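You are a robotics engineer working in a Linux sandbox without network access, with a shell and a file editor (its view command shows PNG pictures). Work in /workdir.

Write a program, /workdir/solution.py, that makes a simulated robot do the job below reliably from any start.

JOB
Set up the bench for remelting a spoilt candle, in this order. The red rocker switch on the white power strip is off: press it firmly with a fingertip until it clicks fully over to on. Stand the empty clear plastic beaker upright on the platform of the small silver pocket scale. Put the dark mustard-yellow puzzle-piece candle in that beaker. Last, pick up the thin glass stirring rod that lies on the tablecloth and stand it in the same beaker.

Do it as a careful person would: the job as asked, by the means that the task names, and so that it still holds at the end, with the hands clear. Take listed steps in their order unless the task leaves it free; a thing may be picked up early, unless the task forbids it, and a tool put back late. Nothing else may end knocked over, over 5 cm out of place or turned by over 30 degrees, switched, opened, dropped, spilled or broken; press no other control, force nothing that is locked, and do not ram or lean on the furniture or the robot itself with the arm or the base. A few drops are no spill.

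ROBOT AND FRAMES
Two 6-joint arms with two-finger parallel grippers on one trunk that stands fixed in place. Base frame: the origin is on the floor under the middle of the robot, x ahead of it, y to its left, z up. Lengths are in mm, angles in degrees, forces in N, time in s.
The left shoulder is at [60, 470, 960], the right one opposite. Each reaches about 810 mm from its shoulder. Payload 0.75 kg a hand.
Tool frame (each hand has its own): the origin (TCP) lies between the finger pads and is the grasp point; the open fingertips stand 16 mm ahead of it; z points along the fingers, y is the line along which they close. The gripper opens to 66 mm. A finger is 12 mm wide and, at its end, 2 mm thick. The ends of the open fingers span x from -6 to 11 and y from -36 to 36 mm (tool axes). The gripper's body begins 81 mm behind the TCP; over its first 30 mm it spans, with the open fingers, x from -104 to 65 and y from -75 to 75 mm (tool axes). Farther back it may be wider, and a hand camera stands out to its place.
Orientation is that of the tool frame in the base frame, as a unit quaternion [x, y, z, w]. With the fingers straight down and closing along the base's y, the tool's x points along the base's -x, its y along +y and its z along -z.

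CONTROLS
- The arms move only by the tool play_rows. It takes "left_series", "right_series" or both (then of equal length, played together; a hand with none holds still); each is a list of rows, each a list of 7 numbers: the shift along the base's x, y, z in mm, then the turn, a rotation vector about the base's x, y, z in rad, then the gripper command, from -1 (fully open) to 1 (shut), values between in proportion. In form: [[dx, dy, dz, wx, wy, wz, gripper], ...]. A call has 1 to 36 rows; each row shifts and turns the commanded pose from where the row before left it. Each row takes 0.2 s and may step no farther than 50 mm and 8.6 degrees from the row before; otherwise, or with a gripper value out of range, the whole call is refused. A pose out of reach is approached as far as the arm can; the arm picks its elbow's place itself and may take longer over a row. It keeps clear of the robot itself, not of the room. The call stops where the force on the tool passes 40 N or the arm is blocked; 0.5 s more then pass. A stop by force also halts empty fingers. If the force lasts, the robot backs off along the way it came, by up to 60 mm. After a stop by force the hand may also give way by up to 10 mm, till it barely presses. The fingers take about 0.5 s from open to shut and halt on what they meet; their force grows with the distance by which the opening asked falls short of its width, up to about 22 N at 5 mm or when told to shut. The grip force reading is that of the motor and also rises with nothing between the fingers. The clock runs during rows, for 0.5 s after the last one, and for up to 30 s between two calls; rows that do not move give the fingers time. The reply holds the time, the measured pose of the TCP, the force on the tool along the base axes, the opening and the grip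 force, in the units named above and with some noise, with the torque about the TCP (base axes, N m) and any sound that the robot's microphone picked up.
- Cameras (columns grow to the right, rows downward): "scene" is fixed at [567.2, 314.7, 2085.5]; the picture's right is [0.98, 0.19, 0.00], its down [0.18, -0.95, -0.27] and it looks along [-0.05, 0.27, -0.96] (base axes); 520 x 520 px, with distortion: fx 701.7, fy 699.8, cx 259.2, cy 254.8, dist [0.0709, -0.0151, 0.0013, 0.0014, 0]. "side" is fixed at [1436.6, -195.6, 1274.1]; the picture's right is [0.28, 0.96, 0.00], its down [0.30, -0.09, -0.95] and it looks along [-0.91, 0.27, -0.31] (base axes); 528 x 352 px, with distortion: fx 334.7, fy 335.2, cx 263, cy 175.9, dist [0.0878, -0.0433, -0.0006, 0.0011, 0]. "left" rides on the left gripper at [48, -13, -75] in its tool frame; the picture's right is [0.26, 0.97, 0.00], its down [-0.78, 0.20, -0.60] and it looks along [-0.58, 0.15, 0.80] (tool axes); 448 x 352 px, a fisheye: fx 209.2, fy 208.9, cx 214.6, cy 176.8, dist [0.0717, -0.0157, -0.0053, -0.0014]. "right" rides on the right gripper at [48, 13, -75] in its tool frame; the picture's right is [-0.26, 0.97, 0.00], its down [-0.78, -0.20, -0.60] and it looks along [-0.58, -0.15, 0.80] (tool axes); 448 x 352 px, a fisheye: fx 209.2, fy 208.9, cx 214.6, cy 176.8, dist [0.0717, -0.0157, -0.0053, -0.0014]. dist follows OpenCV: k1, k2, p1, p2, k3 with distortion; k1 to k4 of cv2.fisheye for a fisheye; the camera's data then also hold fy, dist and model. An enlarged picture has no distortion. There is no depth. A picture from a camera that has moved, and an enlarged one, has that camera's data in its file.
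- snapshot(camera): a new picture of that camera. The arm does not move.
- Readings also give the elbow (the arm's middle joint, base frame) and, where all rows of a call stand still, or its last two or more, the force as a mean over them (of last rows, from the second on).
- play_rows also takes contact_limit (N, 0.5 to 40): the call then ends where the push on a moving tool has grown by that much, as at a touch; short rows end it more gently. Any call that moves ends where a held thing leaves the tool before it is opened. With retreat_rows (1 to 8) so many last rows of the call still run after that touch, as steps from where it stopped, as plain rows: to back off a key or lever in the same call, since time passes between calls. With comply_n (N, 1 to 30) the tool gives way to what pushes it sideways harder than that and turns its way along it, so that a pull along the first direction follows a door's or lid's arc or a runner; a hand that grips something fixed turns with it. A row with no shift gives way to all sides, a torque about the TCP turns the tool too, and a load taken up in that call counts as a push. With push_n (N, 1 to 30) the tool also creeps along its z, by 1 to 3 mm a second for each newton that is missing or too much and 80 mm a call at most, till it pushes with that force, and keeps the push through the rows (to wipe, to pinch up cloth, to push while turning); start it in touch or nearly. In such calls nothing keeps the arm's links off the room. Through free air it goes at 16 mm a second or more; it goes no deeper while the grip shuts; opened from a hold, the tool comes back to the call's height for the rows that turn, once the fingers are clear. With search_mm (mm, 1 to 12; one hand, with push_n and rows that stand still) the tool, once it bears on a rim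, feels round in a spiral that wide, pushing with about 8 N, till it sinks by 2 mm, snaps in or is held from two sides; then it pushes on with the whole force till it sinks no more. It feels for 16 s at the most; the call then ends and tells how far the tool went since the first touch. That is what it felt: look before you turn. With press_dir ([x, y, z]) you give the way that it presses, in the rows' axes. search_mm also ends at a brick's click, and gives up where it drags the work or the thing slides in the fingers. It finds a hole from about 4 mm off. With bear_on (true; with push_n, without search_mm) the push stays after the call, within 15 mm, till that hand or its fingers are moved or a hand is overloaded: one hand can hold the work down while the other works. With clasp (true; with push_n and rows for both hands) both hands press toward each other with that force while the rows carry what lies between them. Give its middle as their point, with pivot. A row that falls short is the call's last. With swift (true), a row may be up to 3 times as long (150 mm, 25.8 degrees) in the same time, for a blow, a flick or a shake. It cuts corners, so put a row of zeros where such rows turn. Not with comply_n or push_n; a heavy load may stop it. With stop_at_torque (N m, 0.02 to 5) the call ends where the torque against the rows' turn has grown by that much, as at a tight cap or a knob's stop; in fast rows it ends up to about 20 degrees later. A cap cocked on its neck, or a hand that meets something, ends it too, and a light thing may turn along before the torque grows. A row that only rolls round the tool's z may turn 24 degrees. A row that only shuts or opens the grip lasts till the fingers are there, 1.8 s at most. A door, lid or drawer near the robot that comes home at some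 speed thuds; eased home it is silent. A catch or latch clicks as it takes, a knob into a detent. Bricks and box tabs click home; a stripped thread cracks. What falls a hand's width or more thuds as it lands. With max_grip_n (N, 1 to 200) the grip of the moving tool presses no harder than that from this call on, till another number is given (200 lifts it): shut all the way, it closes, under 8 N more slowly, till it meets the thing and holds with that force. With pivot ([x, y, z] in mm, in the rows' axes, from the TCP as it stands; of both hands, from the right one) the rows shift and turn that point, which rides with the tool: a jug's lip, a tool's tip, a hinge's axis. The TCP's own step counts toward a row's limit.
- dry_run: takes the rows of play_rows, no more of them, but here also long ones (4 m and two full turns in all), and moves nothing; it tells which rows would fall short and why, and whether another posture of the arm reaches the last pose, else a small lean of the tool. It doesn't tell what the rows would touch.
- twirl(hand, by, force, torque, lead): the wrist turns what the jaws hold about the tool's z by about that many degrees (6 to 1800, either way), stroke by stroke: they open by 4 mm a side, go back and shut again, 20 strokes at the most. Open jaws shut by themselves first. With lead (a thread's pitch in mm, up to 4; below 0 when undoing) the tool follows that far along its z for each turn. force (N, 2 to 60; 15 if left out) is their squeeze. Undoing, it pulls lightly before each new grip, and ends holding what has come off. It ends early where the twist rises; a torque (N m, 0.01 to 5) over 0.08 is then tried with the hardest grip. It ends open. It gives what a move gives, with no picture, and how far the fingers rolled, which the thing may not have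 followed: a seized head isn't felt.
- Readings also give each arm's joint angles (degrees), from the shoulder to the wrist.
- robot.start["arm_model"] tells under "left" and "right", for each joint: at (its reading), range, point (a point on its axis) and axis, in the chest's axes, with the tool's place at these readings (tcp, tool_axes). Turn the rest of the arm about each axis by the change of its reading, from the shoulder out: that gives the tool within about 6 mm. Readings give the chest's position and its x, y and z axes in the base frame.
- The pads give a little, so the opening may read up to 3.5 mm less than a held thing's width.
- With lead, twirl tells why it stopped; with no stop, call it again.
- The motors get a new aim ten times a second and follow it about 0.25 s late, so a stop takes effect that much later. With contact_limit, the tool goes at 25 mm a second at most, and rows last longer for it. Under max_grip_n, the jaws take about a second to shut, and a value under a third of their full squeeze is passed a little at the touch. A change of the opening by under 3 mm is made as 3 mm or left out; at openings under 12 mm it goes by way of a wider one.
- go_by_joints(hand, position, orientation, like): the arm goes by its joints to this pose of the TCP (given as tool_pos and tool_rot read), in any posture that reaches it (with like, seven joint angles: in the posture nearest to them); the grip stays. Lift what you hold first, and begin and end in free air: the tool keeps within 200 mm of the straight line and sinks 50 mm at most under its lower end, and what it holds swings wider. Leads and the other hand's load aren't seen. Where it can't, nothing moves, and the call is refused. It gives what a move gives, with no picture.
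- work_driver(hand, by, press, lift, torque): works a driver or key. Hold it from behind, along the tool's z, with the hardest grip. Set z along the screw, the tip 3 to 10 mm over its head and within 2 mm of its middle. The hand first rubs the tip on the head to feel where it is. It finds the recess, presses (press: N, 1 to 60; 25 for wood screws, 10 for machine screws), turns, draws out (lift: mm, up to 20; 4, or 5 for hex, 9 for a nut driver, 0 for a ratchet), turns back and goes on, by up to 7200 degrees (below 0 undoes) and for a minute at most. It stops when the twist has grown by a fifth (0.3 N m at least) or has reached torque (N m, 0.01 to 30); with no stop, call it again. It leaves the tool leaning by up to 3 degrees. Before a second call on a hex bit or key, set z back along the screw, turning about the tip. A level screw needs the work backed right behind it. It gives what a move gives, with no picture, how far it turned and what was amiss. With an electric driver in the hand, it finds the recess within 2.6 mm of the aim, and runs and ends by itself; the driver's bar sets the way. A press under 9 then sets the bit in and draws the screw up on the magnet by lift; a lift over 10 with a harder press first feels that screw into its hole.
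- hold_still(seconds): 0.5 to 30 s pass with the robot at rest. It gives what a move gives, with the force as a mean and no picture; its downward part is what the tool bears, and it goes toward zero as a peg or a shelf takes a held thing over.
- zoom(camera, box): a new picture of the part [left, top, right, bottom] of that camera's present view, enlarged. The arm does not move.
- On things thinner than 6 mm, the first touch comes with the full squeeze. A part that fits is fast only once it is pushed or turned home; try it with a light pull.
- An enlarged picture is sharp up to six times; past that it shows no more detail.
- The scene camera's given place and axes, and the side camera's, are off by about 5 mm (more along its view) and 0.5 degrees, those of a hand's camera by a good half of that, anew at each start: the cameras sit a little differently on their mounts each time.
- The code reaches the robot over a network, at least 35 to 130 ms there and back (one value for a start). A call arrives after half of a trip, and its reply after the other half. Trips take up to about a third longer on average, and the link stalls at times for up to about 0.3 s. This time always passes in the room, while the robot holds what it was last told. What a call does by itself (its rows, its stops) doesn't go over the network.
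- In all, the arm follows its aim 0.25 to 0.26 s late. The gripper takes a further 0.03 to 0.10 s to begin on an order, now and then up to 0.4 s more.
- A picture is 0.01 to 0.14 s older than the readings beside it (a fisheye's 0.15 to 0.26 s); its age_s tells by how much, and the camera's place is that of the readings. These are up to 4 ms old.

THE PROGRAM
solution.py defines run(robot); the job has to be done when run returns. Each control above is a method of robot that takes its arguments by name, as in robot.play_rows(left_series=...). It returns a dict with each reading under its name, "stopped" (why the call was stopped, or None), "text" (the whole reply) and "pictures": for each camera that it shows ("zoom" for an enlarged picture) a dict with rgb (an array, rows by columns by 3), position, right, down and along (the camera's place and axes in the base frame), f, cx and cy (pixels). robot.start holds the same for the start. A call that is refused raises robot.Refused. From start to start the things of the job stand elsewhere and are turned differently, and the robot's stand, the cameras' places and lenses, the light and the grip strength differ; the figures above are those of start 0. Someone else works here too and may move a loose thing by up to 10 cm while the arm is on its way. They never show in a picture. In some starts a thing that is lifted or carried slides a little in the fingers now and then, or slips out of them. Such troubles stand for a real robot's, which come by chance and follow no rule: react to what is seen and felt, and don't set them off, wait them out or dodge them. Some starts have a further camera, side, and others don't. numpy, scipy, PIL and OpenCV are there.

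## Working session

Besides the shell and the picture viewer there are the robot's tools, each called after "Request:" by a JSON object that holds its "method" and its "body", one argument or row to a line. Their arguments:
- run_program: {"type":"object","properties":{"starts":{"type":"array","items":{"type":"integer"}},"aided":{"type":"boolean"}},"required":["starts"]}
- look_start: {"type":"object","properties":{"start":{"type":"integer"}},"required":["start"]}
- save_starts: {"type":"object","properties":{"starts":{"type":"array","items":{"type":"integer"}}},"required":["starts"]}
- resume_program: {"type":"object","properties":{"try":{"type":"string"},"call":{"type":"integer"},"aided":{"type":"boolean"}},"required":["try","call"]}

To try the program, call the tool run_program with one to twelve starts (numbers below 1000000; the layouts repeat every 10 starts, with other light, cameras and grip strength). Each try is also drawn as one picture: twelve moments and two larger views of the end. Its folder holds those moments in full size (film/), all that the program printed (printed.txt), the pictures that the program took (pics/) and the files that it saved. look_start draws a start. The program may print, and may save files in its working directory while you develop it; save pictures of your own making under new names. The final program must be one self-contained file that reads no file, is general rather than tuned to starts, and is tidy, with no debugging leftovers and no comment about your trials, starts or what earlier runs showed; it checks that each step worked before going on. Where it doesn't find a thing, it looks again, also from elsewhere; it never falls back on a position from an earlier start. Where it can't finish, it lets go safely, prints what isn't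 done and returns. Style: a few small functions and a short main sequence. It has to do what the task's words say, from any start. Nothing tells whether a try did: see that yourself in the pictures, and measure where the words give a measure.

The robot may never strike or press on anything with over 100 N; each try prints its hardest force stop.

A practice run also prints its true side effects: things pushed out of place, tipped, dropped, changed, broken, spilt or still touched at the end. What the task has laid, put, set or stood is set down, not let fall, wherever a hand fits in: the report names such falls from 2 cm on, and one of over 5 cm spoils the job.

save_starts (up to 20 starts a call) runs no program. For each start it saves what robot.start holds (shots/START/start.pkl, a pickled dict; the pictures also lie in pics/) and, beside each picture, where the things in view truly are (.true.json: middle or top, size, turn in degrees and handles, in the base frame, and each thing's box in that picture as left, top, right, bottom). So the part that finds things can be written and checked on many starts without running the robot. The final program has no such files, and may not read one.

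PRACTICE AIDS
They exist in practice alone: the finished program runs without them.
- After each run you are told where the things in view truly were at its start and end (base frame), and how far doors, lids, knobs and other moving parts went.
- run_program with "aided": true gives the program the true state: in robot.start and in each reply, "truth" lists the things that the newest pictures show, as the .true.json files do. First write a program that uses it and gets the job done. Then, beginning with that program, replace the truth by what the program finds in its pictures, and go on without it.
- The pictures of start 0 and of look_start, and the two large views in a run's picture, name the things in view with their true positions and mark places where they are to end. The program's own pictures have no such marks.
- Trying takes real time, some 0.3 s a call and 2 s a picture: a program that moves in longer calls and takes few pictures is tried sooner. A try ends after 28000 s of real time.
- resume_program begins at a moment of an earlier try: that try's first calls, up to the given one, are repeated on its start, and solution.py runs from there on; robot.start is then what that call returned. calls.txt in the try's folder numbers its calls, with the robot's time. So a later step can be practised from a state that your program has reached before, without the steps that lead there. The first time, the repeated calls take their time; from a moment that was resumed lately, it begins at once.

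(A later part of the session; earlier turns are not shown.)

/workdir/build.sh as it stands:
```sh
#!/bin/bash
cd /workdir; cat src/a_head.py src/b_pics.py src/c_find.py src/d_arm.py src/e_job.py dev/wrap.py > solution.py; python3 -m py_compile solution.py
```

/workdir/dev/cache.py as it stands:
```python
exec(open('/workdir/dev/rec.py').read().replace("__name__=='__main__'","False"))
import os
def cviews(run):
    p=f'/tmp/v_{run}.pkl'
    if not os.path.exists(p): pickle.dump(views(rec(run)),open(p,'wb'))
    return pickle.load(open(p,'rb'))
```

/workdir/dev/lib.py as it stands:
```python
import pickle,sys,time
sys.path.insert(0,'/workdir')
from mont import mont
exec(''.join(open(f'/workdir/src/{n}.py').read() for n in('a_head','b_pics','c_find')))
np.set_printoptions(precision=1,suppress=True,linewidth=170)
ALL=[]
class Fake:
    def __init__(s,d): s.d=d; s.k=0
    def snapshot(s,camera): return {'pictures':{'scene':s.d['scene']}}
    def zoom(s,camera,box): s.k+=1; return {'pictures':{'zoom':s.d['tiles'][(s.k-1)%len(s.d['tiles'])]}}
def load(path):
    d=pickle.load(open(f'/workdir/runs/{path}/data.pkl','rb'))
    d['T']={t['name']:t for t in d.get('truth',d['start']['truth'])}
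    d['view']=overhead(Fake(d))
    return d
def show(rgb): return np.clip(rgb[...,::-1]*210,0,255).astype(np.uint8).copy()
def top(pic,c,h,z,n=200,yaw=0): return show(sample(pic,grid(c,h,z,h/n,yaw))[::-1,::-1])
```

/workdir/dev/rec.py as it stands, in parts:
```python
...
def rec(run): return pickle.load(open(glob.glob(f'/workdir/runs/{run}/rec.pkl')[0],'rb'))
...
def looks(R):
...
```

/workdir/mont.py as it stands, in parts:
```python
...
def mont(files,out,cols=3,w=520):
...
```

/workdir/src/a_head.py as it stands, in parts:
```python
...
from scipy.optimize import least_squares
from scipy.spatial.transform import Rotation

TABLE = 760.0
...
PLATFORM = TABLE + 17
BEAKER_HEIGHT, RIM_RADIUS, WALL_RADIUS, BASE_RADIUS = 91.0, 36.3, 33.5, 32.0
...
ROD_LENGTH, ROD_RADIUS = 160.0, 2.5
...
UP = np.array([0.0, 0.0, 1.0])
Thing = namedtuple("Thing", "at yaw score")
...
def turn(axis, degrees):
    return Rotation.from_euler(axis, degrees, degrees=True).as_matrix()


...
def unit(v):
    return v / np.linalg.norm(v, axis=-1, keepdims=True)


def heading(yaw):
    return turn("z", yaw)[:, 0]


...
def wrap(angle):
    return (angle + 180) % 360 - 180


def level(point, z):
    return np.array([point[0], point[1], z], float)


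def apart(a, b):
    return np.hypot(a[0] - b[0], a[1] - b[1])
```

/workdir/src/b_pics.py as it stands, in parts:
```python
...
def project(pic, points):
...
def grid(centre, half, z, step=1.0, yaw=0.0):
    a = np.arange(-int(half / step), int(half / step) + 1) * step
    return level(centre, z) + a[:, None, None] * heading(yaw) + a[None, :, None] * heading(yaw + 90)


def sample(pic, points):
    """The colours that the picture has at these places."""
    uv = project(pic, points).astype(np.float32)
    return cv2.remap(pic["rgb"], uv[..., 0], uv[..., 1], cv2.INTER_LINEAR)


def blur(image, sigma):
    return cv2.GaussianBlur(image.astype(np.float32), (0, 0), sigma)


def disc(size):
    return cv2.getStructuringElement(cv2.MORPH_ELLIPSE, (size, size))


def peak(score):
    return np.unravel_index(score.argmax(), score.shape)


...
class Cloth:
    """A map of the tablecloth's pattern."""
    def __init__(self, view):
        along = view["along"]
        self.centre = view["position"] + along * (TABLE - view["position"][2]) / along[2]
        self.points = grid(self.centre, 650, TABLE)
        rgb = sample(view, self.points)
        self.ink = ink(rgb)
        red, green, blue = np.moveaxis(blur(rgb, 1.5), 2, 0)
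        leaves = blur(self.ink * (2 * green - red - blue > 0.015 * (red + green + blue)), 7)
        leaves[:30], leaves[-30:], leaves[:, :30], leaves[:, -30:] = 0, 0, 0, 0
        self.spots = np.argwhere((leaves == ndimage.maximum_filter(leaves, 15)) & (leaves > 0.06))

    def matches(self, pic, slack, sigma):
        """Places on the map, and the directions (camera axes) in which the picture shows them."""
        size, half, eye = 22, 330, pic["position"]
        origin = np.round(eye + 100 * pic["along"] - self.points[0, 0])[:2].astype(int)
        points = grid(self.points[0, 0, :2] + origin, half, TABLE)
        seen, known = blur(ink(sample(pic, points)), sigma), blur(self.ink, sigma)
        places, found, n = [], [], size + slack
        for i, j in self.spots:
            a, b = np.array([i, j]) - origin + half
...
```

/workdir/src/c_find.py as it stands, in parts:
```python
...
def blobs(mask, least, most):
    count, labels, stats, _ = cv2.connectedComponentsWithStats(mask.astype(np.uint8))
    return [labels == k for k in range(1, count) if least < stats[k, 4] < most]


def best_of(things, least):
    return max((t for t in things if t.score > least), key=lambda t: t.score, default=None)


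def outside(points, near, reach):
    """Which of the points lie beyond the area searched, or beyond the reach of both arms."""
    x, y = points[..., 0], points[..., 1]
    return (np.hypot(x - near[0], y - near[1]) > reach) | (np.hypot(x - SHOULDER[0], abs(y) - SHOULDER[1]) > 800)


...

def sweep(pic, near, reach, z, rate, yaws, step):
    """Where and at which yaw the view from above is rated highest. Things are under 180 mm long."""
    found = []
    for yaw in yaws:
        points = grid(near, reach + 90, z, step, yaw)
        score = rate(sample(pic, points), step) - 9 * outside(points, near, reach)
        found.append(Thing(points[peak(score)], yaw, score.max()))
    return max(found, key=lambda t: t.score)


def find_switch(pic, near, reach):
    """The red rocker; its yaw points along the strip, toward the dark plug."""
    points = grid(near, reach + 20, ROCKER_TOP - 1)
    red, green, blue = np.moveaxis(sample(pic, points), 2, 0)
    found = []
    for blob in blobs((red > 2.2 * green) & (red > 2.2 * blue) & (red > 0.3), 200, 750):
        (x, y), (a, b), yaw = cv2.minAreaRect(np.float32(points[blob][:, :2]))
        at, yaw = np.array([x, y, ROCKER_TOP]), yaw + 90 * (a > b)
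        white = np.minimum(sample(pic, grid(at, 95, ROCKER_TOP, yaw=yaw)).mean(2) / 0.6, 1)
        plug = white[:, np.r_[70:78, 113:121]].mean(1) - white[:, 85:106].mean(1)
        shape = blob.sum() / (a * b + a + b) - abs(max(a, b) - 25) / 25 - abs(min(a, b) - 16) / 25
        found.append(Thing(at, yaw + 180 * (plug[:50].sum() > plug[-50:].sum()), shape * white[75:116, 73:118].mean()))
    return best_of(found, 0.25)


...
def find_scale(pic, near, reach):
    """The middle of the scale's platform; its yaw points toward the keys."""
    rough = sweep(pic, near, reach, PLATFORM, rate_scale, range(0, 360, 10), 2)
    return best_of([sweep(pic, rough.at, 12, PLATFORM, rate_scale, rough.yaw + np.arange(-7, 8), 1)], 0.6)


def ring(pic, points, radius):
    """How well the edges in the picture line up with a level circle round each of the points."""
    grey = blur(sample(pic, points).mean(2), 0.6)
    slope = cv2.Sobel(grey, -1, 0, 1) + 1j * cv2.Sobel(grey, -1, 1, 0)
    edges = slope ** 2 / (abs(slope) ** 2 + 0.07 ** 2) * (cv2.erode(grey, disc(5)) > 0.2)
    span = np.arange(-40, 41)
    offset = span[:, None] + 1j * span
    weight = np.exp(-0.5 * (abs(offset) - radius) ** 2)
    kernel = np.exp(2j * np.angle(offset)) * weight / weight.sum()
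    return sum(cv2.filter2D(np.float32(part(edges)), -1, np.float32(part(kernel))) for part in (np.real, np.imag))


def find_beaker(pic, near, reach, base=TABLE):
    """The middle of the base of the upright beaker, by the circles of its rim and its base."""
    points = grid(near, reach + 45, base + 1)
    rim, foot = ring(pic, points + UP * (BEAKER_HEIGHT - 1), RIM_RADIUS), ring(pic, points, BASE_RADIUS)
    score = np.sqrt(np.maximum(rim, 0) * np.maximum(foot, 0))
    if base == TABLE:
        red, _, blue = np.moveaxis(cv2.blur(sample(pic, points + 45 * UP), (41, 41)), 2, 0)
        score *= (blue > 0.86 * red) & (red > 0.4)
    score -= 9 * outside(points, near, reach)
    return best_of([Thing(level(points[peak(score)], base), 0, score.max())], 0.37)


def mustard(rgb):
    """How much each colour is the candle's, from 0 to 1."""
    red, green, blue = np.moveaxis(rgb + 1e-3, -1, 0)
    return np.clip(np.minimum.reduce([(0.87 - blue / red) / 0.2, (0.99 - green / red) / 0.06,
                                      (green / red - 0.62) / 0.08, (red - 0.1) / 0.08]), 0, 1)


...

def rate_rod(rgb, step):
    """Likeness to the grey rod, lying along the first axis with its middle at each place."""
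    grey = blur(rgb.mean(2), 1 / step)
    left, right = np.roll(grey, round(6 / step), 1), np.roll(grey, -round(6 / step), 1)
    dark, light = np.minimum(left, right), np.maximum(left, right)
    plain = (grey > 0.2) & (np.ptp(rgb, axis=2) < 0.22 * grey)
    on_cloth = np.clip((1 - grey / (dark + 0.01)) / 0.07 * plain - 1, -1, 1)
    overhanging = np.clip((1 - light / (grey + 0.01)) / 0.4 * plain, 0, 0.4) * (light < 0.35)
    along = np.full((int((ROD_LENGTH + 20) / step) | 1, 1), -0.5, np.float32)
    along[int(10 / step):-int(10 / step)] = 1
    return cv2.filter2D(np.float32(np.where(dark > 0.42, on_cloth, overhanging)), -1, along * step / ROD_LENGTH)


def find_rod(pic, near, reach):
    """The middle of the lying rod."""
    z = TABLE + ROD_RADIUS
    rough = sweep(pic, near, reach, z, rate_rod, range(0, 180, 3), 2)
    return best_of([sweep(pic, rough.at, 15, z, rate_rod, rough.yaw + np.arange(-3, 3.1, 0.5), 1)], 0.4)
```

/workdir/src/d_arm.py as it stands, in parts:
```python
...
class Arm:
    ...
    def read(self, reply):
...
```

```bash
cd /workdir && cat > t21.py <<'E'
exec(open('/workdir/dev/cache.py').read())
from scipy.signal import fftconvolve
np.set_printoptions(precision=2)
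def ring2(pic, points, radius):
    grey = blur(sample(pic, points).mean(2), 0.6)
    slope = cv2.Sobel(grey, -1, 0, 1) + 1j * cv2.Sobel(grey, -1, 1, 0)
    edges = slope ** 2 / (abs(slope) ** 2 + 0.07 ** 2) * (cv2.erode(grey, disc(5)) > 0.2)
    span = np.arange(-40, 41)
    offset = span[:, None] + 1j * span
    weight = np.exp(-0.5 * (abs(offset) - radius) ** 2)
    c = {k: fftconvolve(edges, np.exp(-1j * k * np.angle(offset)) * weight / weight.sum(), "same") for k in (2,6,-2,0,4)}
    return c[2].real, abs(c[6]+np.conj(c[-2]))/2, abs(c[4]+np.conj(c[0]))/2
def scores(pic,near,reach,base,true):
    pts=grid(near,reach+45,base+1); a=ring2(pic,pts+90*UP,RIM_RADIUS); b=ring2(pic,pts,BASE_RADIUS); out=[]
    m=np.ones(pts.shape[:2])
    if base==TABLE:
        red, _, blue = np.moveaxis(cv2.blur(sample(pic, pts + 45 * UP), (41, 41)), 2, 0); m=(blue > 0.86 * red) & (red > 0.4)
    d=apart(np.moveaxis(pts,2,0),true); P=lambda x:np.maximum(x,0)
    for f in (np.sqrt(P(a[0])*P(b[0])), np.sqrt(P(a[0]-a[1])*P(b[0]-b[1])), np.sqrt(P(a[0]-a[1]-a[2]*.5)*P(b[0]-b[1]-b[2]*.5)), (2*(a[0]-a[1])+(b[0]-b[1]))/3, a[0]-a[1]):
        f=f*m-9*outside(pts,near,reach); t=np.where(d<4,f,-1); out.append((t.max(),np.where(d>9,f,-1).max(),d[peak(t)]))
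    return np.array(out)
res={}
for s in range(20,30):
    d=load(f'008_start{s}'); v=d['view']; C=Cloth(v); sc=find_scale(v,C.centre,550); off=np.array(d['T']['scale platform']['top'])-sc.at
    res.setdefault('scene table',[]).append(scores(v,C.centre,550,TABLE,d['T']['plastic beaker']['centre']-off))
    res.setdefault('scene empty',[]).append(scores(v,sc.at,30,PLATFORM,d['T']['plastic beaker']['centre']-off))
for run in ('015_start0','015_start1','015_start5','015_start6','015_start8','014_start7','013_start1','013_start7'):
    V=cviews(run); C=Cloth(V[0][1]); sc=find_scale(V[0][1],C.centre,550); off=np.array(V[0][2]['scale platform']['top'])-sc.at
    for i,v,T in V:
        b=T['plastic beaker']
        if b['foot_top_z'][0]==777: res.setdefault('scene plat',[]).append(scores(v,sc.at,30,PLATFORM,b['centre']-off))
    for i,w,z,T,k in looks(rec(run)):
        b=T.get('plastic beaker')
        if z is None or not b or b['tilt']>0: continue
        c=b['centre']-off; base=b['foot_top_z'][0]
        if np.linalg.norm(project(z,c+15*UP)-np.array(z['rgb'].shape[:2])/2)>0.25*len(z['rgb']) or apart(k['tip'],c)>110: continue
        name='table' if base==TABLE else 'plat'
        for tag,p in (('zoom',z),('wide',w)):
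            r=scores(p,c,30,base,c); res.setdefault(f'{tag} {name}',[]).append(r)
        if name=='plat': print(run,i,'h',round(k['tip'][2]-868),res['zoom plat'][-1][[0,1,3,4],:2].ravel(),res['wide plat'][-1][[0,1,3,4],0])
for k,r in res.items():
    r=np.array(r); print(k,len(r)); print('  true min',r[:,:,0].min(0),'p20',np.percentile(r[:,:,0],20,axis=0),'med',np.median(r[:,:,0],0)); print('  false max',r[:,:,1].max(0),'min margin',(r[:,:,0]-r[:,:,1]).min(0))
E
python3 t21.py
```

```text
015_start0 93 h 46 [0.53 0.27 0.48 0.18 0.47 0.19 0.46 0.24] [0.47 0.41 0.4  0.38]
015_start0 131 h 67 [0.43 0.22 0.31 0.15 0.31 0.15 0.31 0.18] [0.37 0.26 0.26 0.27]
015_start0 151 h 44 [0.46 0.27 0.35 0.15 0.35 0.16 0.37 0.18] [0.4  0.27 0.28 0.3 ]
015_start0 208 h 98 [0.42 0.17 0.32 0.09 0.31 0.1  0.22 0.14] [0.32 0.22 0.21 0.13]
015_start1 93 h 61 [0.46 0.22 0.41 0.15 0.41 0.15 0.43 0.14] [0.43 0.36 0.39 0.43]
015_start1 127 h 63 [0.31 0.18 0.26 0.1  0.27 0.1  0.28 0.1 ] [0.26 0.2  0.23 0.3 ]
015_start1 143 h 64 [0.41 0.24 0.32 0.2  0.36 0.19 0.42 0.19] [0.37 0.29 0.33 0.41]
015_start1 214 h 106 [0.35 0.18 0.31 0.13 0.34 0.12 0.4  0.13] [0.34 0.29 0.33 0.38]
015_start5 111 h 63 [0.48 0.22 0.43 0.15 0.41 0.17 0.35 0.22] [0.46 0.4  0.38 0.35]
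015_start5 146 h 65 [0.41 0.27 0.35 0.17 0.36 0.18 0.38 0.2 ] [0.4  0.34 0.35 0.38]
015_start5 162 h 45 [0.46 0.2  0.35 0.15 0.36 0.16 0.39 0.23] [0.47 0.35 0.36 0.39]
015_start5 223 h 103 [0.47 0.2  0.39 0.09 0.37 0.1  0.34 0.12] [0.39 0.32 0.31 0.26]
015_start6 91 h 54 [0.49 0.21 0.42 0.15 0.42 0.15 0.41 0.21] [0.44 0.36 0.34 0.29]
015_start6 128 h 53 [0.33 0.18 0.27 0.14 0.26 0.14 0.21 0.19] [0.32 0.27 0.26 0.24]
015_start6 145 h 48 [0.46 0.23 0.32 0.11 0.35 0.12 0.41 0.2 ] [0.43 0.28 0.34 0.42]
015_start6 204 h 95 [0.43 0.14 0.3  0.09 0.28 0.09 0.24 0.15] [0.37 0.22 0.21 0.14]
015_start8 91 h 54 [0.46 0.21 0.41 0.16 0.4  0.15 0.4  0.22] [0.44 0.38 0.38 0.39]
015_start8 128 h 60 [0.37 0.21 0.31 0.17 0.31 0.17 0.32 0.18] [0.31 0.23 0.23 0.25]
015_start8 144 h 50 [0.46 0.22 0.33 0.18 0.37 0.21 0.42 0.26] [0.4  0.24 0.29 0.35]
015_start8 206 h 108 [0.35 0.18 0.33 0.1  0.32 0.12 0.31 0.08] [0.27 0.23 0.22 0.23]
014_start7 91 h 49 [0.32 0.22 0.3  0.16 0.29 0.15 0.23 0.15] [0.31 0.27 0.26 0.19]
014_start7 115 h 65 [0.4  0.27 0.33 0.22 0.34 0.22 0.35 0.23] [0.39 0.32 0.32 0.33]
014_start7 133 h 48 [0.41 0.23 0.31 0.19 0.33 0.2  0.35 0.21] [0.39 0.29 0.31 0.34]
014_start7 157 h 151 [0.15 0.11 0.09 0.07 0.09 0.08 0.1  0.11] [0.13 0.07 0.1  0.13]
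013_start1 87 h 53 [0.36 0.2  0.29 0.12 0.28 0.11 0.28 0.12] [0.28 0.2  0.19 0.17]
013_start7 81 h 50 [0.34 0.24 0.3  0.18 0.28 0.17 0.23 0.15] [0.33 0.28 0.27 0.22]
scene table 10
  true min [0.51 0.44 0.41 0.46 0.45] p20 [0.57 0.51 0.48 0.5  0.48] med [0.59 0.53 0.51 0.52 0.51]
  false max [0.43 0.31 0.28 0.37 0.5 ] min margin [ 0.17  0.19  0.19  0.14 -0.01]
scene empty 10
  true min [-1. -1. -1. -1. -1.] p20 [-1. -1. -1. -1. -1.] med [-1. -1. -1. -1. -1.]
  false max [0.43 0.32 0.3  0.36 0.44] min margin [-1.43 -1.32 -1.3  -1.36 -1.44]
scene plat 16
  true min [0.46 0.37 0.34 0.39 0.44] p20 [0.51 0.48 0.46 0.48 0.49] med [0.58 0.54 0.52 0.53 0.51]
  false max [0.5  0.43 0.4  0.47 0.54] min margin [0.16 0.16 0.16 0.18 0.04]
zoom table 20
  true min [0.38 0.34 0.3  0.34 0.29] p20 [0.44 0.39 0.35 0.38 0.34] med [0.5  0.45 0.42 0.43 0.4 ]
  false max [0.33 0.27 0.22 0.26 0.24] min margin [0.1  0.08 0.08 0.1  0.13]
wide table 20
  true min [0.32 0.27 0.21 0.3  0.32] p20 [0.35 0.31 0.26 0.34 0.35] med [0.42 0.39 0.35 0.38 0.37]
  false max [0.33 0.27 0.21 0.27 0.24] min margin [0.14 0.12 0.14 0.15 0.13]
zoom plat 26
  true min [0.15 0.09 0.06 0.09 0.1 ] p20 [0.35 0.3  0.27 0.28 0.24] med [0.42 0.32 0.3  0.34 0.35]
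  false max [0.27 0.22 0.19 0.22 0.26] min margin [ 0.04  0.02 -0.    0.01 -0.01]
wide plat 26
  true min [0.13 0.07 0.06 0.1  0.13] p20 [0.31 0.23 0.18 0.23 0.22] med [0.38 0.28 0.25 0.3  0.3 ]
  false max [0.3  0.19 0.16 0.2  0.26] min margin [-0.02 -0.04 -0.04 -0.02 -0.07]
```

```bash
cd /workdir && python3 - <<'E'
s=open('src/c_find.py').read()
old=s[s.index("def ring("):s.index("def mustard(")]
new='''def ring(pic, points, radius):
    """How well the edges in the picture line up all round a level circle about each of the points."""
    grey = blur(sample(pic, points).mean(2), 0.6)
    slope = cv2.Sobel(grey, -1, 0, 1) + 1j * cv2.Sobel(grey, -1, 1, 0)
    edges = slope ** 2 / (abs(slope) ** 2 + 0.07 ** 2) * (cv2.erode(grey, disc(5)) > 0.2)
    span = np.arange(-40, 41)
    offset = span[:, None] + 1j * span
    weight = np.exp(-0.5 * (abs(offset) - radius) ** 2)
    along, *lobes = (fftconvolve(edges, np.exp(-1j * k * np.angle(offset)) * weight / weight.sum(), "same")
                     for k in (2, 6, -2))
    return np.maximum(along.real - abs(lobes[0] + lobes[1].conj()) / 2, 0)


def find_beaker(pic, near, reach):
    """The middle of the upright beaker's base, at the height of near, by the circles of rim and base."""
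    points = grid(near, reach + 45, near[2])
    score = np.sqrt(ring(pic, points + UP * BEAKER_HEIGHT, RIM_RADIUS) * ring(pic, points + UP, BASE_RADIUS))
    if reach > 100:
        red, _, blue = np.moveaxis(cv2.blur(sample(pic, points + 45 * UP), (41, 41)), 2, 0)
        score *= 0.7 * (blue > 0.86 * red) * (red > 0.4)
    score -= 9 * outside(points, near, reach)
    return best_of([Thing(points[peak(score)], 0, score.max())], 0.25)


'''
s=s.replace(old,new)
s+='''
def standing_rod(change, base):
    """How clearly a picture of the changes shows a rod that stands in the beaker and leans on its rim."""
    changed = dict(change, rgb=np.minimum(blur(abs(change["rgb"] - 1).max(2), 1) / 0.08, 1))
    circle = np.array([heading(yaw) for yaw in range(0, 360, 3)])
    feet, rests = base + 3 * UP + 28 * circle[::2, None], base + BEAKER_HEIGHT * UP + 31 * circle
    way = unit(rests - feet).reshape(-1, 1, 3)
    line = np.repeat(feet, len(circle), 0) + np.arange(40, ROD_LENGTH - 8, 3)[:, None] * way
    aside = 6 * unit(np.cross(way, line - change["position"]))
    middle, left, right = (sample(changed, line + side * aside) for side in (0, -1, 1))
    return (middle - np.maximum(left, right)).mean(1).max()

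'''
open('src/c_find.py','w').write(s)
s=open('src/a_head.py').read()
s=s.replace("from scipy.spatial","from scipy.signal import fftconvolve\nfrom scipy.spatial")
open('src/a_head.py','w').write(s)
E
cat > t22.py <<'E'
exec(open('/workdir/dev/cache.py').read())
np.set_printoptions(precision=2)
def chg(a,b): return dict(a,rgb=a['rgb']-b['rgb']+1)
ims=[]
for s in (0,1,5,6,8):
    V=cviews(f'015_start{s}'); C=Cloth(V[0][1]); sc=find_scale(V[0][1],C.centre,550)
    off=np.array(V[0][2]['scale platform']['top'])-sc.at
    for k in range(1,len(V)):
        i,v,T=V[k]; b=level(T['plastic beaker']['centre']-off,PLATFORM); f=find_beaker(chg(v,V[0][1]),sc.at,30); g=find_beaker(v,sc.at,30)
        at=f.at if f else sc.at
        pts=grid(at,60,PLATFORM+22); m=mustard(sample(v,pts))-mustard(sample(V[k-1][1],pts))
        bl=blobs(cv2.morphologyEx(np.uint8(m>0.6),cv2.MORPH_OPEN,disc(3)),60,3000)
        print(s,i,'beaker',f and (round(f.score,2),(f.at-b)[:2]),g and round(g.score,2),'candle',[(int(x.sum()),round(apart(pts[x].mean(0),at))) for x in bl],'rod',[round(float(standing_rod(chg(v,V[j][1]),at)),2) for j in (k-1,0)])
    ims.append(top(chg(V[-1][1],V[-2][1]),sc.at,85,840,170))
mont(ims,'pics/a.png',5,340)
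E
python3 t22.py
cat > t23.py <<'E'
exec(open('/workdir/dev/cache.py').read())
import re
def err(t,T,off):
    if t is None: return None
    r=T['glass stirring rod']; y=r['yaw']+90; d=(t.at+off-r['centre'])@turn('z',y)
    return f"{t.score:.2f} al {d[0]:5.1f} lat {d[1]:5.1f} yaw {wrap(2*(t.yaw-y))/2:4.1f}"
ims=[]
for s in range(20,30):
    d=load(f'008_start{s}'); v=d['view']; C=Cloth(v); sc=find_scale(v,C.centre,550); off=np.array(d['T']['scale platform']['top'])-sc.at
    print(s,err(find_rod(v,d['T']['glass stirring rod']['centre']-off,60),d['T'],off))
for run in ('015_start0','015_start1','015_start5','015_start6','015_start8','014_start7','014_start1'):
    V=cviews(run); C=Cloth(V[0][1]); sc=find_scale(V[0][1],C.centre,550); off=np.array(V[0][2]['scale platform']['top'])-sc.at
    c=V[0][2]['glass stirring rod']['centre']-off
    print(run,err(find_rod(V[0][1],c,60),V[0][2],off))
    for i,w,z,T,k in looks(rec(run)):
        r=T.get('glass stirring rod')
        if z is not None and r and r['centre'][2]<764 and apart(k['tip'],c)<110 and k['tip'][2]<850 and abs(k['tip'][1]-c[1])<25:
            print('    ',i,round(k['tip'][2]-760),'zoom',err(find_rod(z,c,30),T,off),'| wide',err(find_rod(w,c,30),T,off)); ims+=[top(z,c,100,762.5,100),top(w,c,100,762.5,100)]
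mont(ims,'pics/b.png',8,200)
E
python3 t23.py
```

```text
0 96 beaker (np.float64(0.49), array([-1.,  2.])) 0.54 candle [] rod [0.06, 0.06]
0 154 beaker (np.float64(0.48), array([-1.,  2.])) 0.52 candle [(883, 2)] rod [0.24, 0.14]
0 211 beaker (np.float64(0.48), array([-1.,  2.])) 0.54 candle [] rod [0.04, 0.12]
1 96 beaker (np.float64(0.56), array([-1.,  0.])) 0.61 candle [] rod [0.2, 0.2]
1 146 beaker (np.float64(0.54), array([-1.,  0.])) 0.59 candle [(656, 5)] rod [0.33, 0.15]
1 217 beaker (np.float64(0.52), array([-1.,  0.])) 0.6 candle [] rod [0.48, 0.18]
5 63 beaker None None candle [] rod [0.03, 0.03]
5 114 beaker (np.float64(0.39), array([ 0., -2.])) 0.44 candle [] rod [0.27, 0.35]
5 165 beaker (np.float64(0.33), array([ 0., -1.])) 0.37 candle [(502, 12)] rod [0.3, 0.09]
5 226 beaker (np.float64(0.36), array([ 0., -1.])) 0.41 candle [(154, 16)] rod [0.81, 0.4]
6 94 beaker (np.float64(0.42), array([0., 0.])) 0.48 candle [] rod [0.06, 0.06]
6 148 beaker (np.float64(0.45), array([0., 0.])) 0.52 candle [(594, 3)] rod [0.23, 0.05]
6 207 beaker (np.float64(0.41), array([0., 1.])) 0.49 candle [] rod [0.75, 0.31]
8 94 beaker (np.float64(0.56), array([ 1., -1.])) 0.66 candle [] rod [0.38, 0.38]
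8 147 beaker (np.float64(0.54), array([ 1., -1.])) 0.67 candle [(618, 4)] rod [0.58, 0.18]
8 209 beaker (np.float64(0.52), array([ 2., -1.])) 0.62 candle [] rod [0.52, 0.19]
20 0.79 al  14.0 lat   1.0 yaw  1.0
21 0.92 al  -1.0 lat   1.0 yaw  0.0
22 0.91 al  -0.0 lat   1.1 yaw  1.0
23 0.91 al  -1.0 lat   1.0 yaw  0.5
24 0.91 al   0.0 lat   3.0 yaw -0.5
25 0.91 al   0.0 lat   2.0 yaw  0.0
26 0.91 al   0.0 lat   2.0 yaw  0.0
27 0.92 al   0.0 lat   3.0 yaw  0.0
28 0.92 al  -0.1 lat  -0.9 yaw  1.0
29 0.92 al  -0.0 lat   1.0 yaw  0.5
015_start0 0.77 al  27.0 lat  -0.0 yaw  0.5
015_start1 0.91 al   0.0 lat  -1.0 yaw  1.0
     167 79 zoom 0.73 al   0.1 lat  -2.0 yaw  1.5 | wide 0.56 al  -0.0 lat   0.0 yaw  0.5
     175 23 zoom 0.57 al -40.0 lat  -2.1 yaw  0.5 | wide 0.44 al -42.0 lat  -1.2 yaw  1.0
015_start5 0.82 al  -1.0 lat   1.0 yaw  0.0
     178 75 zoom 0.76 al   2.0 lat   1.0 yaw  0.0 | wide 0.60 al   1.0 lat   0.0 yaw  0.5
     184 21 zoom 0.86 al   2.0 lat   0.0 yaw  0.0 | wide 0.76 al   2.0 lat   0.0 yaw  0.0
015_start6 0.89 al  -2.0 lat   0.0 yaw  0.0
     161 80 zoom 0.66 al   0.0 lat   0.0 yaw  0.5 | wide 0.52 al  -0.0 lat   0.0 yaw  0.5
     168 20 zoom None | wide None
015_start8 0.92 al  -1.0 lat  -1.0 yaw  0.5
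     160 83 zoom 0.72 al  -1.0 lat  -1.0 yaw  0.5 | wide 0.56 al  -1.0 lat  -1.0 yaw  0.5
     167 20 zoom 0.83 al  -1.0 lat  -1.0 yaw  1.0 | wide 0.69 al  -5.0 lat  -1.0 yaw  0.0
014_start7 0.92 al  -3.0 lat   3.0 yaw -0.5
     137 78 zoom 0.91 al  -5.0 lat   2.0 yaw -0.5 | wide 0.51 al  -8.0 lat   3.0 yaw -0.5
     143 15 zoom 0.56 al -24.1 lat   1.7 yaw  2.0 | wide None
014_start1 0.91 al   0.0 lat  -1.0 yaw  1.0
     141 78 zoom 0.74 al   1.1 lat  -2.0 yaw  2.0 | wide 0.56 al   0.0 lat  -1.0 yaw  1.0
     148 22 zoom 0.58 al -38.0 lat  -0.9 yaw -0.5 | wide 0.45 al -40.0 lat  -1.1 yaw  0.5
```

View /workdir/pics/b.png

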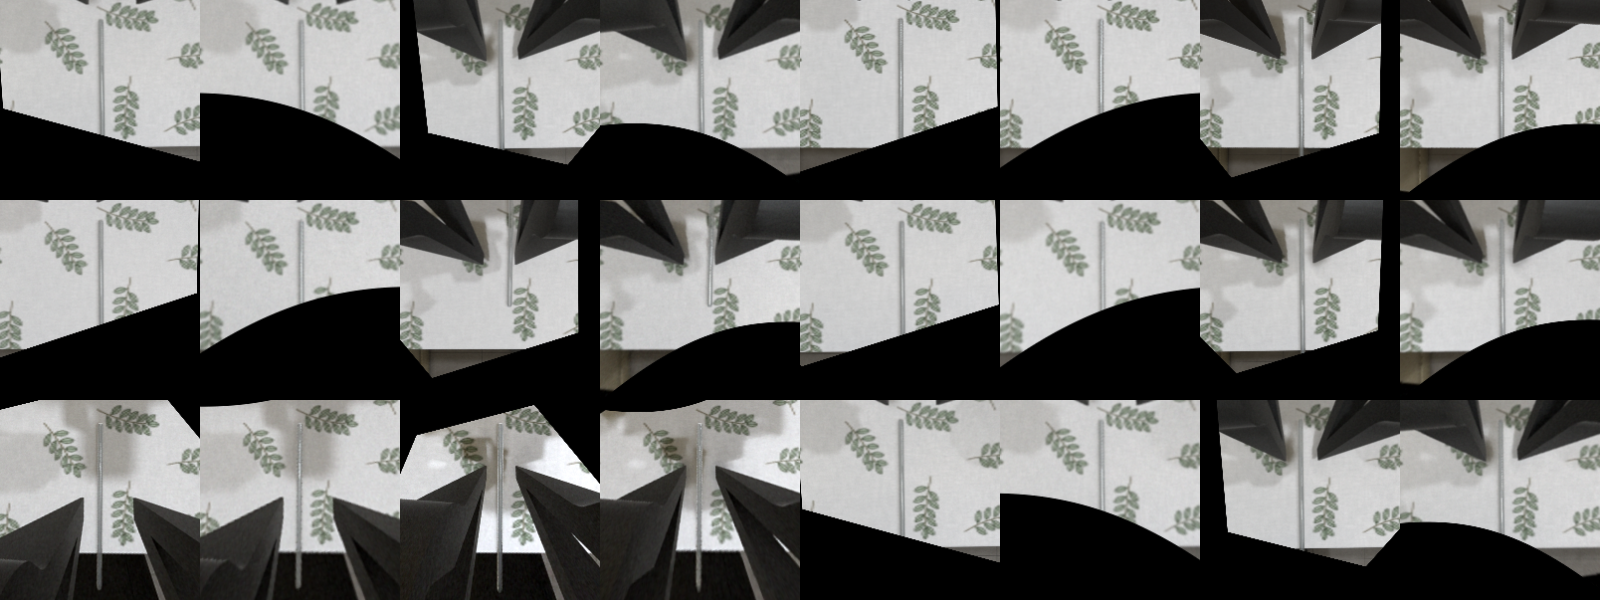

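```bash
cd /workdir && python3 dev/rec.py 015_start6 155 210 0 0 r; sed -n '/found rod/,$p' runs/015_start6/log.txt | grep "#" | grep -v look| cut -c1-60,90-170 | head -22;  python3 dev/rec.py 015_start5 40 70 0 0 b;  sed -n '/found beaker/,$p' runs/015_start5/log.txt | cut -c1-130 | head -8
```

```text
155 r [325, 130, 762] yaw -90.0 tilt 90 z [760.0, 765.0]
163 r [399, 120, 762] yaw -91.0 tilt 90 z [759.0, 766.0]
172 r [399, 120, 762] yaw -92.0 tilt 90 z [759.0, 766.0]
175 r [400, 133, 762] yaw -90.0 tilt 90 z [759.0, 766.0]
176 r [406, 125, 783] yaw -89.0 tilt 92 z [778.0, 789.0]
177 r [409, 121, 795] yaw -89.0 tilt 93 z [788.0, 802.0]
180 r [575, 148, 1069] yaw -131.0 tilt 170 z [990.0, 1149.0]
181 r [576, 147, 1071] yaw -131.0 tilt 170 z [992.0, 1151.0]
185 r [583, 152, 1046] yaw -130.0 tilt 168 z [967.0, 1125.0]
186 r [582, 154, 1040] yaw -130.0 tilt 167 z [962.0, 1119.0]
187 r [582, 154, 1040] yaw -130.0 tilt 167 z [961.0, 1119.0]
189 r [581, 155, 995] yaw -129.0 tilt 168 z [916.0, 1074.0]
190 r [585, 155, 939] yaw -129.0 tilt 169 z [860.0, 1018.0]
191 r [579, 154, 929] yaw -130.0 tilt 166 z [850.0, 1007.0]
194 r [565, 149, 849] yaw -128.0 tilt 147 z [780.0, 918.0]
  #159 t=145 l n=17 tip [426.4 132.3 841.3] lag [-0.8  2.3  F [ 5.7 -3.2  6.6] w 26.0 
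  #163 t=147 l n=3 tip [368.7 127.3 775. ] lag [ -3.5   7.1 ] F [ 16.3 -15.   -7.1] w 26.0 
  #164 t=148 l n=1 tip [370.  121.4 779.5] lag [ -5.4   8.4 ] F [11.1 -9.5 -7.1] w 26.0 
  #165 t=149 l n=1 tip [370.4 120.4 780.3] lag [ -6.9   8.7 ] F [-4.1  5.9 -5.7] w 26.0 
  #166 t=150 l n=1 tip [371.3 119.5 781.2] lag [ -7.6   8.3 ] F [-5.9  5.3 -6.2] w 26.0 
  #170 t=152 l n=2 tip [370.9 121.2 774.2] lag [-1.2  1.3  3 [ 4.3 -4.3  5.1] w 26.0 
  #171 t=153 l n=1 tip [371.2 121.  763.9] lag [-1.9  2.2  3 [ 2.8 -3.6  5.5] w 26.0 
  #172 t=154 l n=1 tip [371.4 121.1 759.9] lag [-1.7  2.3  6 [ 2.6 -2.  10.9] w 26.0 
  #175 t=156 l n=0 tip [371.8 121.9 759.9] lag [-1.3  3.1  6 [ 4.4 -3.  12.5] w 3.5 
  #176 t=158 l n=4 tip [377.6 113.9 780.2] lag [ -7.    8.  ] F [ 10.2 -10.   -7.5] w 3.3 
  #177 t=159 l n=2 tip [380.2 110.9 791.5] lag [ -7.1   7.9 ] F [ 8.5 -8.  -6.8] w 3.3 
  #181 t=168 l n=36 tip [ 585.   144.8 1033.2] lag [-5.3  1.8] F [-12.4   2.7   0.2] w 3.3 
  #185 t=170 l n=3 tip [ 590.7  150.2 1007.8] lag [-3.2 -0.5] F [ 1.9 -0.9  5.9] w 3.3 
  #186 t=171 l n=1 tip [ 589.4  152.6 1002.5] lag [-2.3 -0.6] F [ 7.5 -2.6  4.6] w 3.3 
  #189 t=173 l n=5 tip [588.8 153.5 956.7] lag [-4.   0.9  3 [ 2.4 -0.7  5.9] w 3.3 
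  #190 t=175 l n=5 tip [593.6 153.9 900.1] lag [-1.3  2.2  1 [ 3.2 -0.5  6.5] w 3.3 
  #191 t=176 l n=1 tip [586.2 153.6 890.7] lag [-2.9  3.3 -6 [ 2.9  0.3 -0.5] w 3.3 
  #194 t=177 l n=0 tip [582.5 148.3 894.7] lag [-3.6  3.3 -7 [-2.8  1.7  0.8] w 22.4 
  #197 t=179 l n=5 tip [558.7 199.4 919.6] lag [ -2.3   0.5 ] F [16.4 -5.1 -7.5] w 22.4 
  #200 t=181 l n=2 tip [548.8 200.8 973.5] lag [ -6.5   0.9 ] F [-1.6 -1.2 -9.5] w 22.4 
  #201 t=185 l n=19 tip [ 231.3  452.9 1088.6] lag [-1.6  0.F [  2.7  -1.7 -10.8] w 66.0 
  #202 t=189 l n=12 tip [513.1 203.5 966. ] lag [-6.3  5.1 -F [-14.1   8.2  -2. ] w 66.0 
40 b [509, -64, 805] yaw -18.0 tilt 0 z [760.0, 851.0]
57 b [477, -12, 805] yaw -18.0 tilt 0 z [760.0, 851.0]
found beaker Thing(at=array([508.7, -78.4, 760. ]), yaw=0, score=0.44990036)
plan 46.32 left 45 1 -30.71 -52.46
  #53 t=51 l n=16 tip [435.6 -33.  908.7] lag [2.  0.1 0.2] ang [-29.9  43.8  -0.1] F [ 1.9 -3.7  5. ] w 27.9 
  look #55 sure=True jump [ 3.6 -2.6  1.5] [ 0.4 -0.4  0.3] tip [439.1 -35.6 910.2] q [59.2, 32.3, 0.0, 80.3, -38.7, 33.3, 52.7]
sight find_beaker Thing(at=array([508.7, -79.4, 760. ]), yaw=0, score=0.4906733) was [508.7 -78.4 760. ] sure True
  #57 t=54 l n=4 tip [535.7 -56.3 868.6] lag [-4.2  1.7 -7.8] ang [-30.4  43.9  -6. ] F [-17.8  20.6   2.2] w 27.9 
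  #58 t=55 l n=1 tip [540.2 -59.5 870.1] lag [-4.4  1.3 -6.5] ang [-30.7  45.3  -7.1] F [-7.5  8.1  3.4] w 27.9 
  look #60 sure=True jump [ 1.2 -1.4  0.1] [-0.   0.1  0.1] tip [541.4 -60.9 870.2] q [49.6, 49.8, 0.0, 56.9, -17.4, 29.3, 30.9]
```

```bash
cd /workdir && python3 - <<'E'
s=open('src/c_find.py').read()
old=s[s.index("def rate_rod("):s.index("def standing_rod(")]
new='''def rate_rod(rgb, step):
    """Likeness to the rod, by its two edges, lying along the first axis with its middle at each place."""
    grey = blur(rgb.mean(2), 0.6)
    along, across = (cv2.blur(cv2.Sobel(grey, -1, *order) ** 2, (1, 3)) for order in ((0, 1), (1, 0)))
    edge = cv2.dilate((across - along) / (across + along + 0.12 ** 2), np.ones((1, 2), np.uint8))
    edges = np.minimum(np.roll(edge, 2, 1), np.roll(edge, -3, 1))
    sides = np.roll(grey, 6, 1), np.roll(grey, -6, 1)
    clear, shade = np.minimum(*sides) > 0.35, np.maximum(*sides) < 0.35
    plain = (grey > 0.2) & (np.ptp(rgb, axis=2) < 0.22 * grey)
    evidence = np.clip(edges * plain / 0.25 - 1, -1, 1) * clear + 0.4 * np.maximum(edges, 0) * plain * shade
    pattern = np.pad(np.ones((int(ROD_LENGTH) + 1, 1), np.float32), ((10, 10), (0, 0)), constant_values=-0.5)
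    return cv2.filter2D(np.float32(evidence), -1, pattern / ROD_LENGTH)


def find_rod(pic, near, reach):
    """The middle of the lying rod."""
    z = TABLE + ROD_RADIUS
    rough = sweep(pic, near, reach, z, rate_rod, range(0, 180, 2), 1)
    return best_of([sweep(pic, rough.at, 15, z, rate_rod, rough.yaw + np.arange(-2, 2.1, 0.5), 1)], 0.0)


'''
s=s.replace(old,new)
open('src/c_find.py','w').write(s)
E
sed -i "s/find_rod(z,c,30)/find_rod(z,c,100)/; s/find_rod(w,c,30)/find_rod(w,c,100)/" t23.py; time python3 t23.py
```

```text
20 0.97 al   1.0 lat   2.0 yaw -0.5
21 0.89 al   0.0 lat  -1.0 yaw  0.5
22 0.87 al  -2.1 lat   2.0 yaw  1.5
23 0.88 al  -2.0 lat  -1.0 yaw  0.0
24 0.88 al  -0.0 lat   1.0 yaw  0.5
25 0.88 al  -1.0 lat   0.0 yaw -1.0
26 0.88 al   0.0 lat   0.0 yaw  0.5
27 0.89 al  -1.1 lat  -0.1 yaw  0.5
28 0.88 al  -1.0 lat  -0.0 yaw  2.0
29 0.89 al  -0.0 lat  -1.0 yaw  1.0
015_start0 1.02 al  -1.0 lat  -2.0 yaw  0.0
015_start1 0.88 al   2.1 lat  -3.0 yaw  1.5
     167 79 zoom 0.73 al   1.0 lat  -2.0 yaw  1.0 | wide 0.57 al   0.1 lat  -3.0 yaw  1.5
     175 23 zoom 0.77 al   0.0 lat  -1.0 yaw  0.0 | wide 0.72 al   2.0 lat  -1.0 yaw  0.5
015_start5 0.93 al  -1.0 lat  -1.0 yaw  0.0
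     178 75 zoom 0.76 al   0.0 lat   3.0 yaw  0.0 | wide 0.60 al  -0.9 lat   2.1 yaw -4.0
     184 21 zoom 0.85 al   4.0 lat  -1.0 yaw -0.5 | wide 0.77 al   5.0 lat  -2.0 yaw  0.0
015_start6 0.88 al  -2.0 lat  -1.0 yaw  0.5
     161 80 zoom 0.65 al   0.0 lat  -2.0 yaw  1.5 | wide 0.52 al  -0.9 lat  -2.0 yaw  1.0
     168 20 zoom 0.79 al   4.0 lat   0.1 yaw  0.5 | wide 0.76 al   1.7 lat  -0.6 yaw -2.0
015_start8 0.89 al   0.0 lat  -3.0 yaw  1.0
     160 83 zoom 0.72 al  -2.0 lat   0.1 yaw -2.0 | wide 0.56 al  -1.9 lat  -2.1 yaw  0.5
     167 20 zoom 0.83 al   2.0 lat  -3.0 yaw  0.5 | wide 0.74 al   3.1 lat  -0.0 yaw -1.5
014_start7 0.89 al  -5.1 lat   2.0 yaw  1.5
     137 78 zoom 0.85 al  -6.0 lat   0.3 yaw  0.0 | wide 0.82 al   4.0 lat   0.0 yaw  0.0
     143 15 zoom 0.85 al  -5.0 lat   1.0 yaw -1.0 | wide 0.78 al  -7.0 lat   0.9 yaw -0.5
014_start1 0.88 al   2.1 lat  -3.0 yaw  1.5
     141 78 zoom 0.74 al   0.0 lat  -2.0 yaw  1.5 | wide 0.58 al  48.1 lat  -2.3 yaw  2.0
     148 22 zoom 0.77 al  -1.0 lat  -2.0 yaw  1.5 | wide 0.73 al   2.1 lat  -3.0 yaw  1.5
real	2m35.873s
user	2m34.175s
sys	0m6.201s
```

```bash
cd /workdir && python3 - <<'E'
s=open('src/c_find.py').read()
old=s[s.index("def sweep("):s.index("def find_switch(")]
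new='''def sweep(flat, points, barred, rate, yaws):
    """Where and at which yaw a flat view of the points, from above, is rated highest."""
    found, middle = [], (len(flat) - 1) / 2
    for yaw in yaws:
        spin = cv2.getRotationMatrix2D((middle, middle), -float(yaw), 1)
        turned, shut = (cv2.warpAffine(image, spin, flat.shape[:2], flags=cv2.INTER_CUBIC, borderValue=0)
                        for image in (flat, np.float32(~barred)))
        score = rate(turned) - 9 * (shut < 0.5)
        place = np.subtract(peak(score), middle) * (points[1, 0, 0] - points[0, 0, 0])
        found.append(Thing(points[int(middle), int(middle)] + turn("z", yaw) @ [*place, 0], yaw, score.max()))
    return max(found, key=lambda t: t.score)


'''
# keep the plain sweep, only make the sampling cheaper
s=s.replace('''    grey = blur(rgb.mean(2), 0.6)
    along, across''','''    red, green, blue = cv2.split(rgb)
    grey = blur((red + green + blue) / 3, 0.6)
    along, across''')
s=s.replace('''    edge = cv2.dilate((across - along) / (across + along + 0.12 ** 2), np.ones((1, 2), np.uint8))
    edges = np.minimum(np.roll(edge, 2, 1), np.roll(edge, -3, 1))
''','''    edge = (across - along) / (across + along + 0.12 ** 2)
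    edges = np.minimum(*((np.roll(edge, 2 * side, 1) + np.roll(edge, 3 * side, 1)) / 2 for side in (-1, 1)))
''')
s=s.replace('''    plain = (grey > 0.2) & (np.ptp(rgb, axis=2) < 0.22 * grey)
    evidence = np.clip(edges * plain / 0.25 - 1, -1, 1) * clear + 0.4 * np.maximum(edges, 0) * plain * shade
''','''    edges = np.maximum(edges, 0) * (grey > 0.2) * (abs(green - blue) + abs(green - red) < 0.25 * grey)
    evidence = 0.7 * np.minimum(edges / 0.2 - 1, 1) * clear + 0.4 * edges * (clear | shade)
''')
s=s.replace("rate_rod, range(0, 180, 2), 1)","rate_rod, range(0, 180, 3), 1)")
open('src/c_find.py','w').write(s)
s=open('src/b_pics.py').read()
s=s.replace('''def sample(pic, points):
    """The colours that the picture has at these places."""
    uv = project(pic, points).astype(np.float32)
    return cv2.remap(pic["rgb"], uv[..., 0], uv[..., 1], cv2.INTER_LINEAR)
''','''def sample(pic, points):
    """The colours that the picture has at these places."""
    return cv2.remap(pic["rgb"], np.float32(project(pic, points)), None, cv2.INTER_LINEAR)
''')
s=s.replace('''        self.spots = np.argwhere((leaves == ndimage.maximum_filter(leaves, 15)) & (leaves > 0.06))
''','''        self.spots = np.argwhere((leaves == ndimage.maximum_filter(leaves, 15)) & (leaves > 0.06))
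        self.area = np.float32(ndimage.distance_transform_edt(leaves < 0.06) < 60)

    def cut_out(self, view):
        """The view from above, black wherever it is far from the pattern."""
        rows, columns = [0, 0, 1300, 1300], [0, 1300, 0, 1300]
        warp = cv2.getPerspectiveTransform(np.float32([columns, rows]).T.copy(),
                                           np.float32(project(view, self.points[rows, columns])))
        return dict(view, rgb=view["rgb"] * cv2.warpPerspective(self.area, warp, view["rgb"].shape[1::-1])[..., None])
''')
open('src/b_pics.py','w').write(s)
E
sed -i "s/find_rod(z,c,100)/find_rod(z,c,60)/; s/err(find_rod(w,c,100),T,off)/0/" t23.py; time python3 t23.py &
cat > t24.py <<'E'
exec(open('/workdir/dev/cache.py').read())
ims=[]
for s in (0,1,5,8):
    V=cviews(f'015_start{s}'); C=Cloth(V[0][1]); t=time.time(); v=C.cut_out(V[-1][1]); f=find_rod(v,C.centre,550); print('whole',s,f,round(time.time()-t))
    im=show(v['rgb']); p=project(v,f.at+np.outer([-80,80],heading(f.yaw))).astype(int); cv2.line(im,tuple(p[0]),tuple(p[1]),(0,0,255),3); ims.append(im)
mont(ims,'pics/a.png',4,480)
E
python3 t24.py > /tmp/t24.out; wait; cat /tmp/t24.out
```

```text
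20 0.93 al   1.0 lat   2.0 yaw -0.5
21 0.91 al  -2.0 lat  -1.0 yaw  0.5
22 0.89 al  -4.0 lat  -0.0 yaw  0.5
23 0.88 al  -2.0 lat  -1.0 yaw  0.5
24 0.92 al  -1.0 lat   1.0 yaw  0.0
25 0.88 al   0.0 lat   1.0 yaw -0.5
26 0.85 al  -0.0 lat   0.0 yaw  0.5
27 0.89 al  -3.0 lat   0.0 yaw -0.5
28 0.89 al  -3.0 lat  -3.0 yaw  0.0
29 0.88 al  -3.0 lat  -2.0 yaw  0.0
015_start0 0.99 al  -1.0 lat  -2.0 yaw  0.0
015_start1 0.90 al  -3.0 lat  -2.0 yaw  1.5
     167 79 zoom 0.81 al  48.0 lat  -1.0 yaw  1.0 | wide 0
     175 23 zoom 0.72 al  -1.0 lat  -0.9 yaw  0.5 | wide 0
015_start5 0.90 al  -2.0 lat  -1.0 yaw  0.0
     178 75 zoom 0.78 al   1.0 lat  -1.0 yaw  0.5 | wide 0
     184 21 zoom 0.86 al   3.0 lat  -1.0 yaw  0.0 | wide 0
015_start6 0.86 al  -1.0 lat  -2.0 yaw  0.5
     161 80 zoom 0.69 al  -0.0 lat  -1.0 yaw  0.5 | wide 0
     168 20 zoom 0.66 al  -3.0 lat  -0.1 yaw  1.0 | wide 0
015_start8 0.90 al  -4.0 lat  -3.0 yaw  0.0
     160 83 zoom 0.71 al  -1.0 lat  -2.0 yaw  0.5 | wide 0
     167 20 zoom 0.82 al   2.0 lat  -2.0 yaw  0.0 | wide 0
014_start7 0.90 al  -4.0 lat   0.0 yaw  0.0
     137 78 zoom 0.77 al  -7.0 lat   0.0 yaw -0.5 | wide 0
     143 15 zoom 0.83 al  -6.0 lat   0.0 yaw -0.5 | wide 0
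014_start1 0.90 al  -3.0 lat  -2.0 yaw  1.5
     141 78 zoom 0.79 al  47.0 lat  -1.0 yaw  1.0 | wide 0
     148 22 zoom 0.75 al -11.0 lat  -1.2 yaw  1.0 | wide 0
whole 0 Thing(at=array([503.3, 462.8, 762.5]), yaw=np.float64(45.0), score=np.float64(0.9905126690864563)) 14
whole 1 Thing(at=array([628. , 250.4, 762.5]), yaw=np.float64(1.0), score=np.float64(0.9097957611083984)) 16
whole 5 Thing(at=array([702.7, 461.6, 762.5]), yaw=np.float64(89.5), score=np.float64(0.996641993522644)) 12
whole 8 Thing(at=array([618.5, 306.4, 762.5]), yaw=np.float64(2.0), score=np.float64(0.849151611328125)) 11
real	1m26.342s
user	1m23.047s
sys	0m3.064s
```

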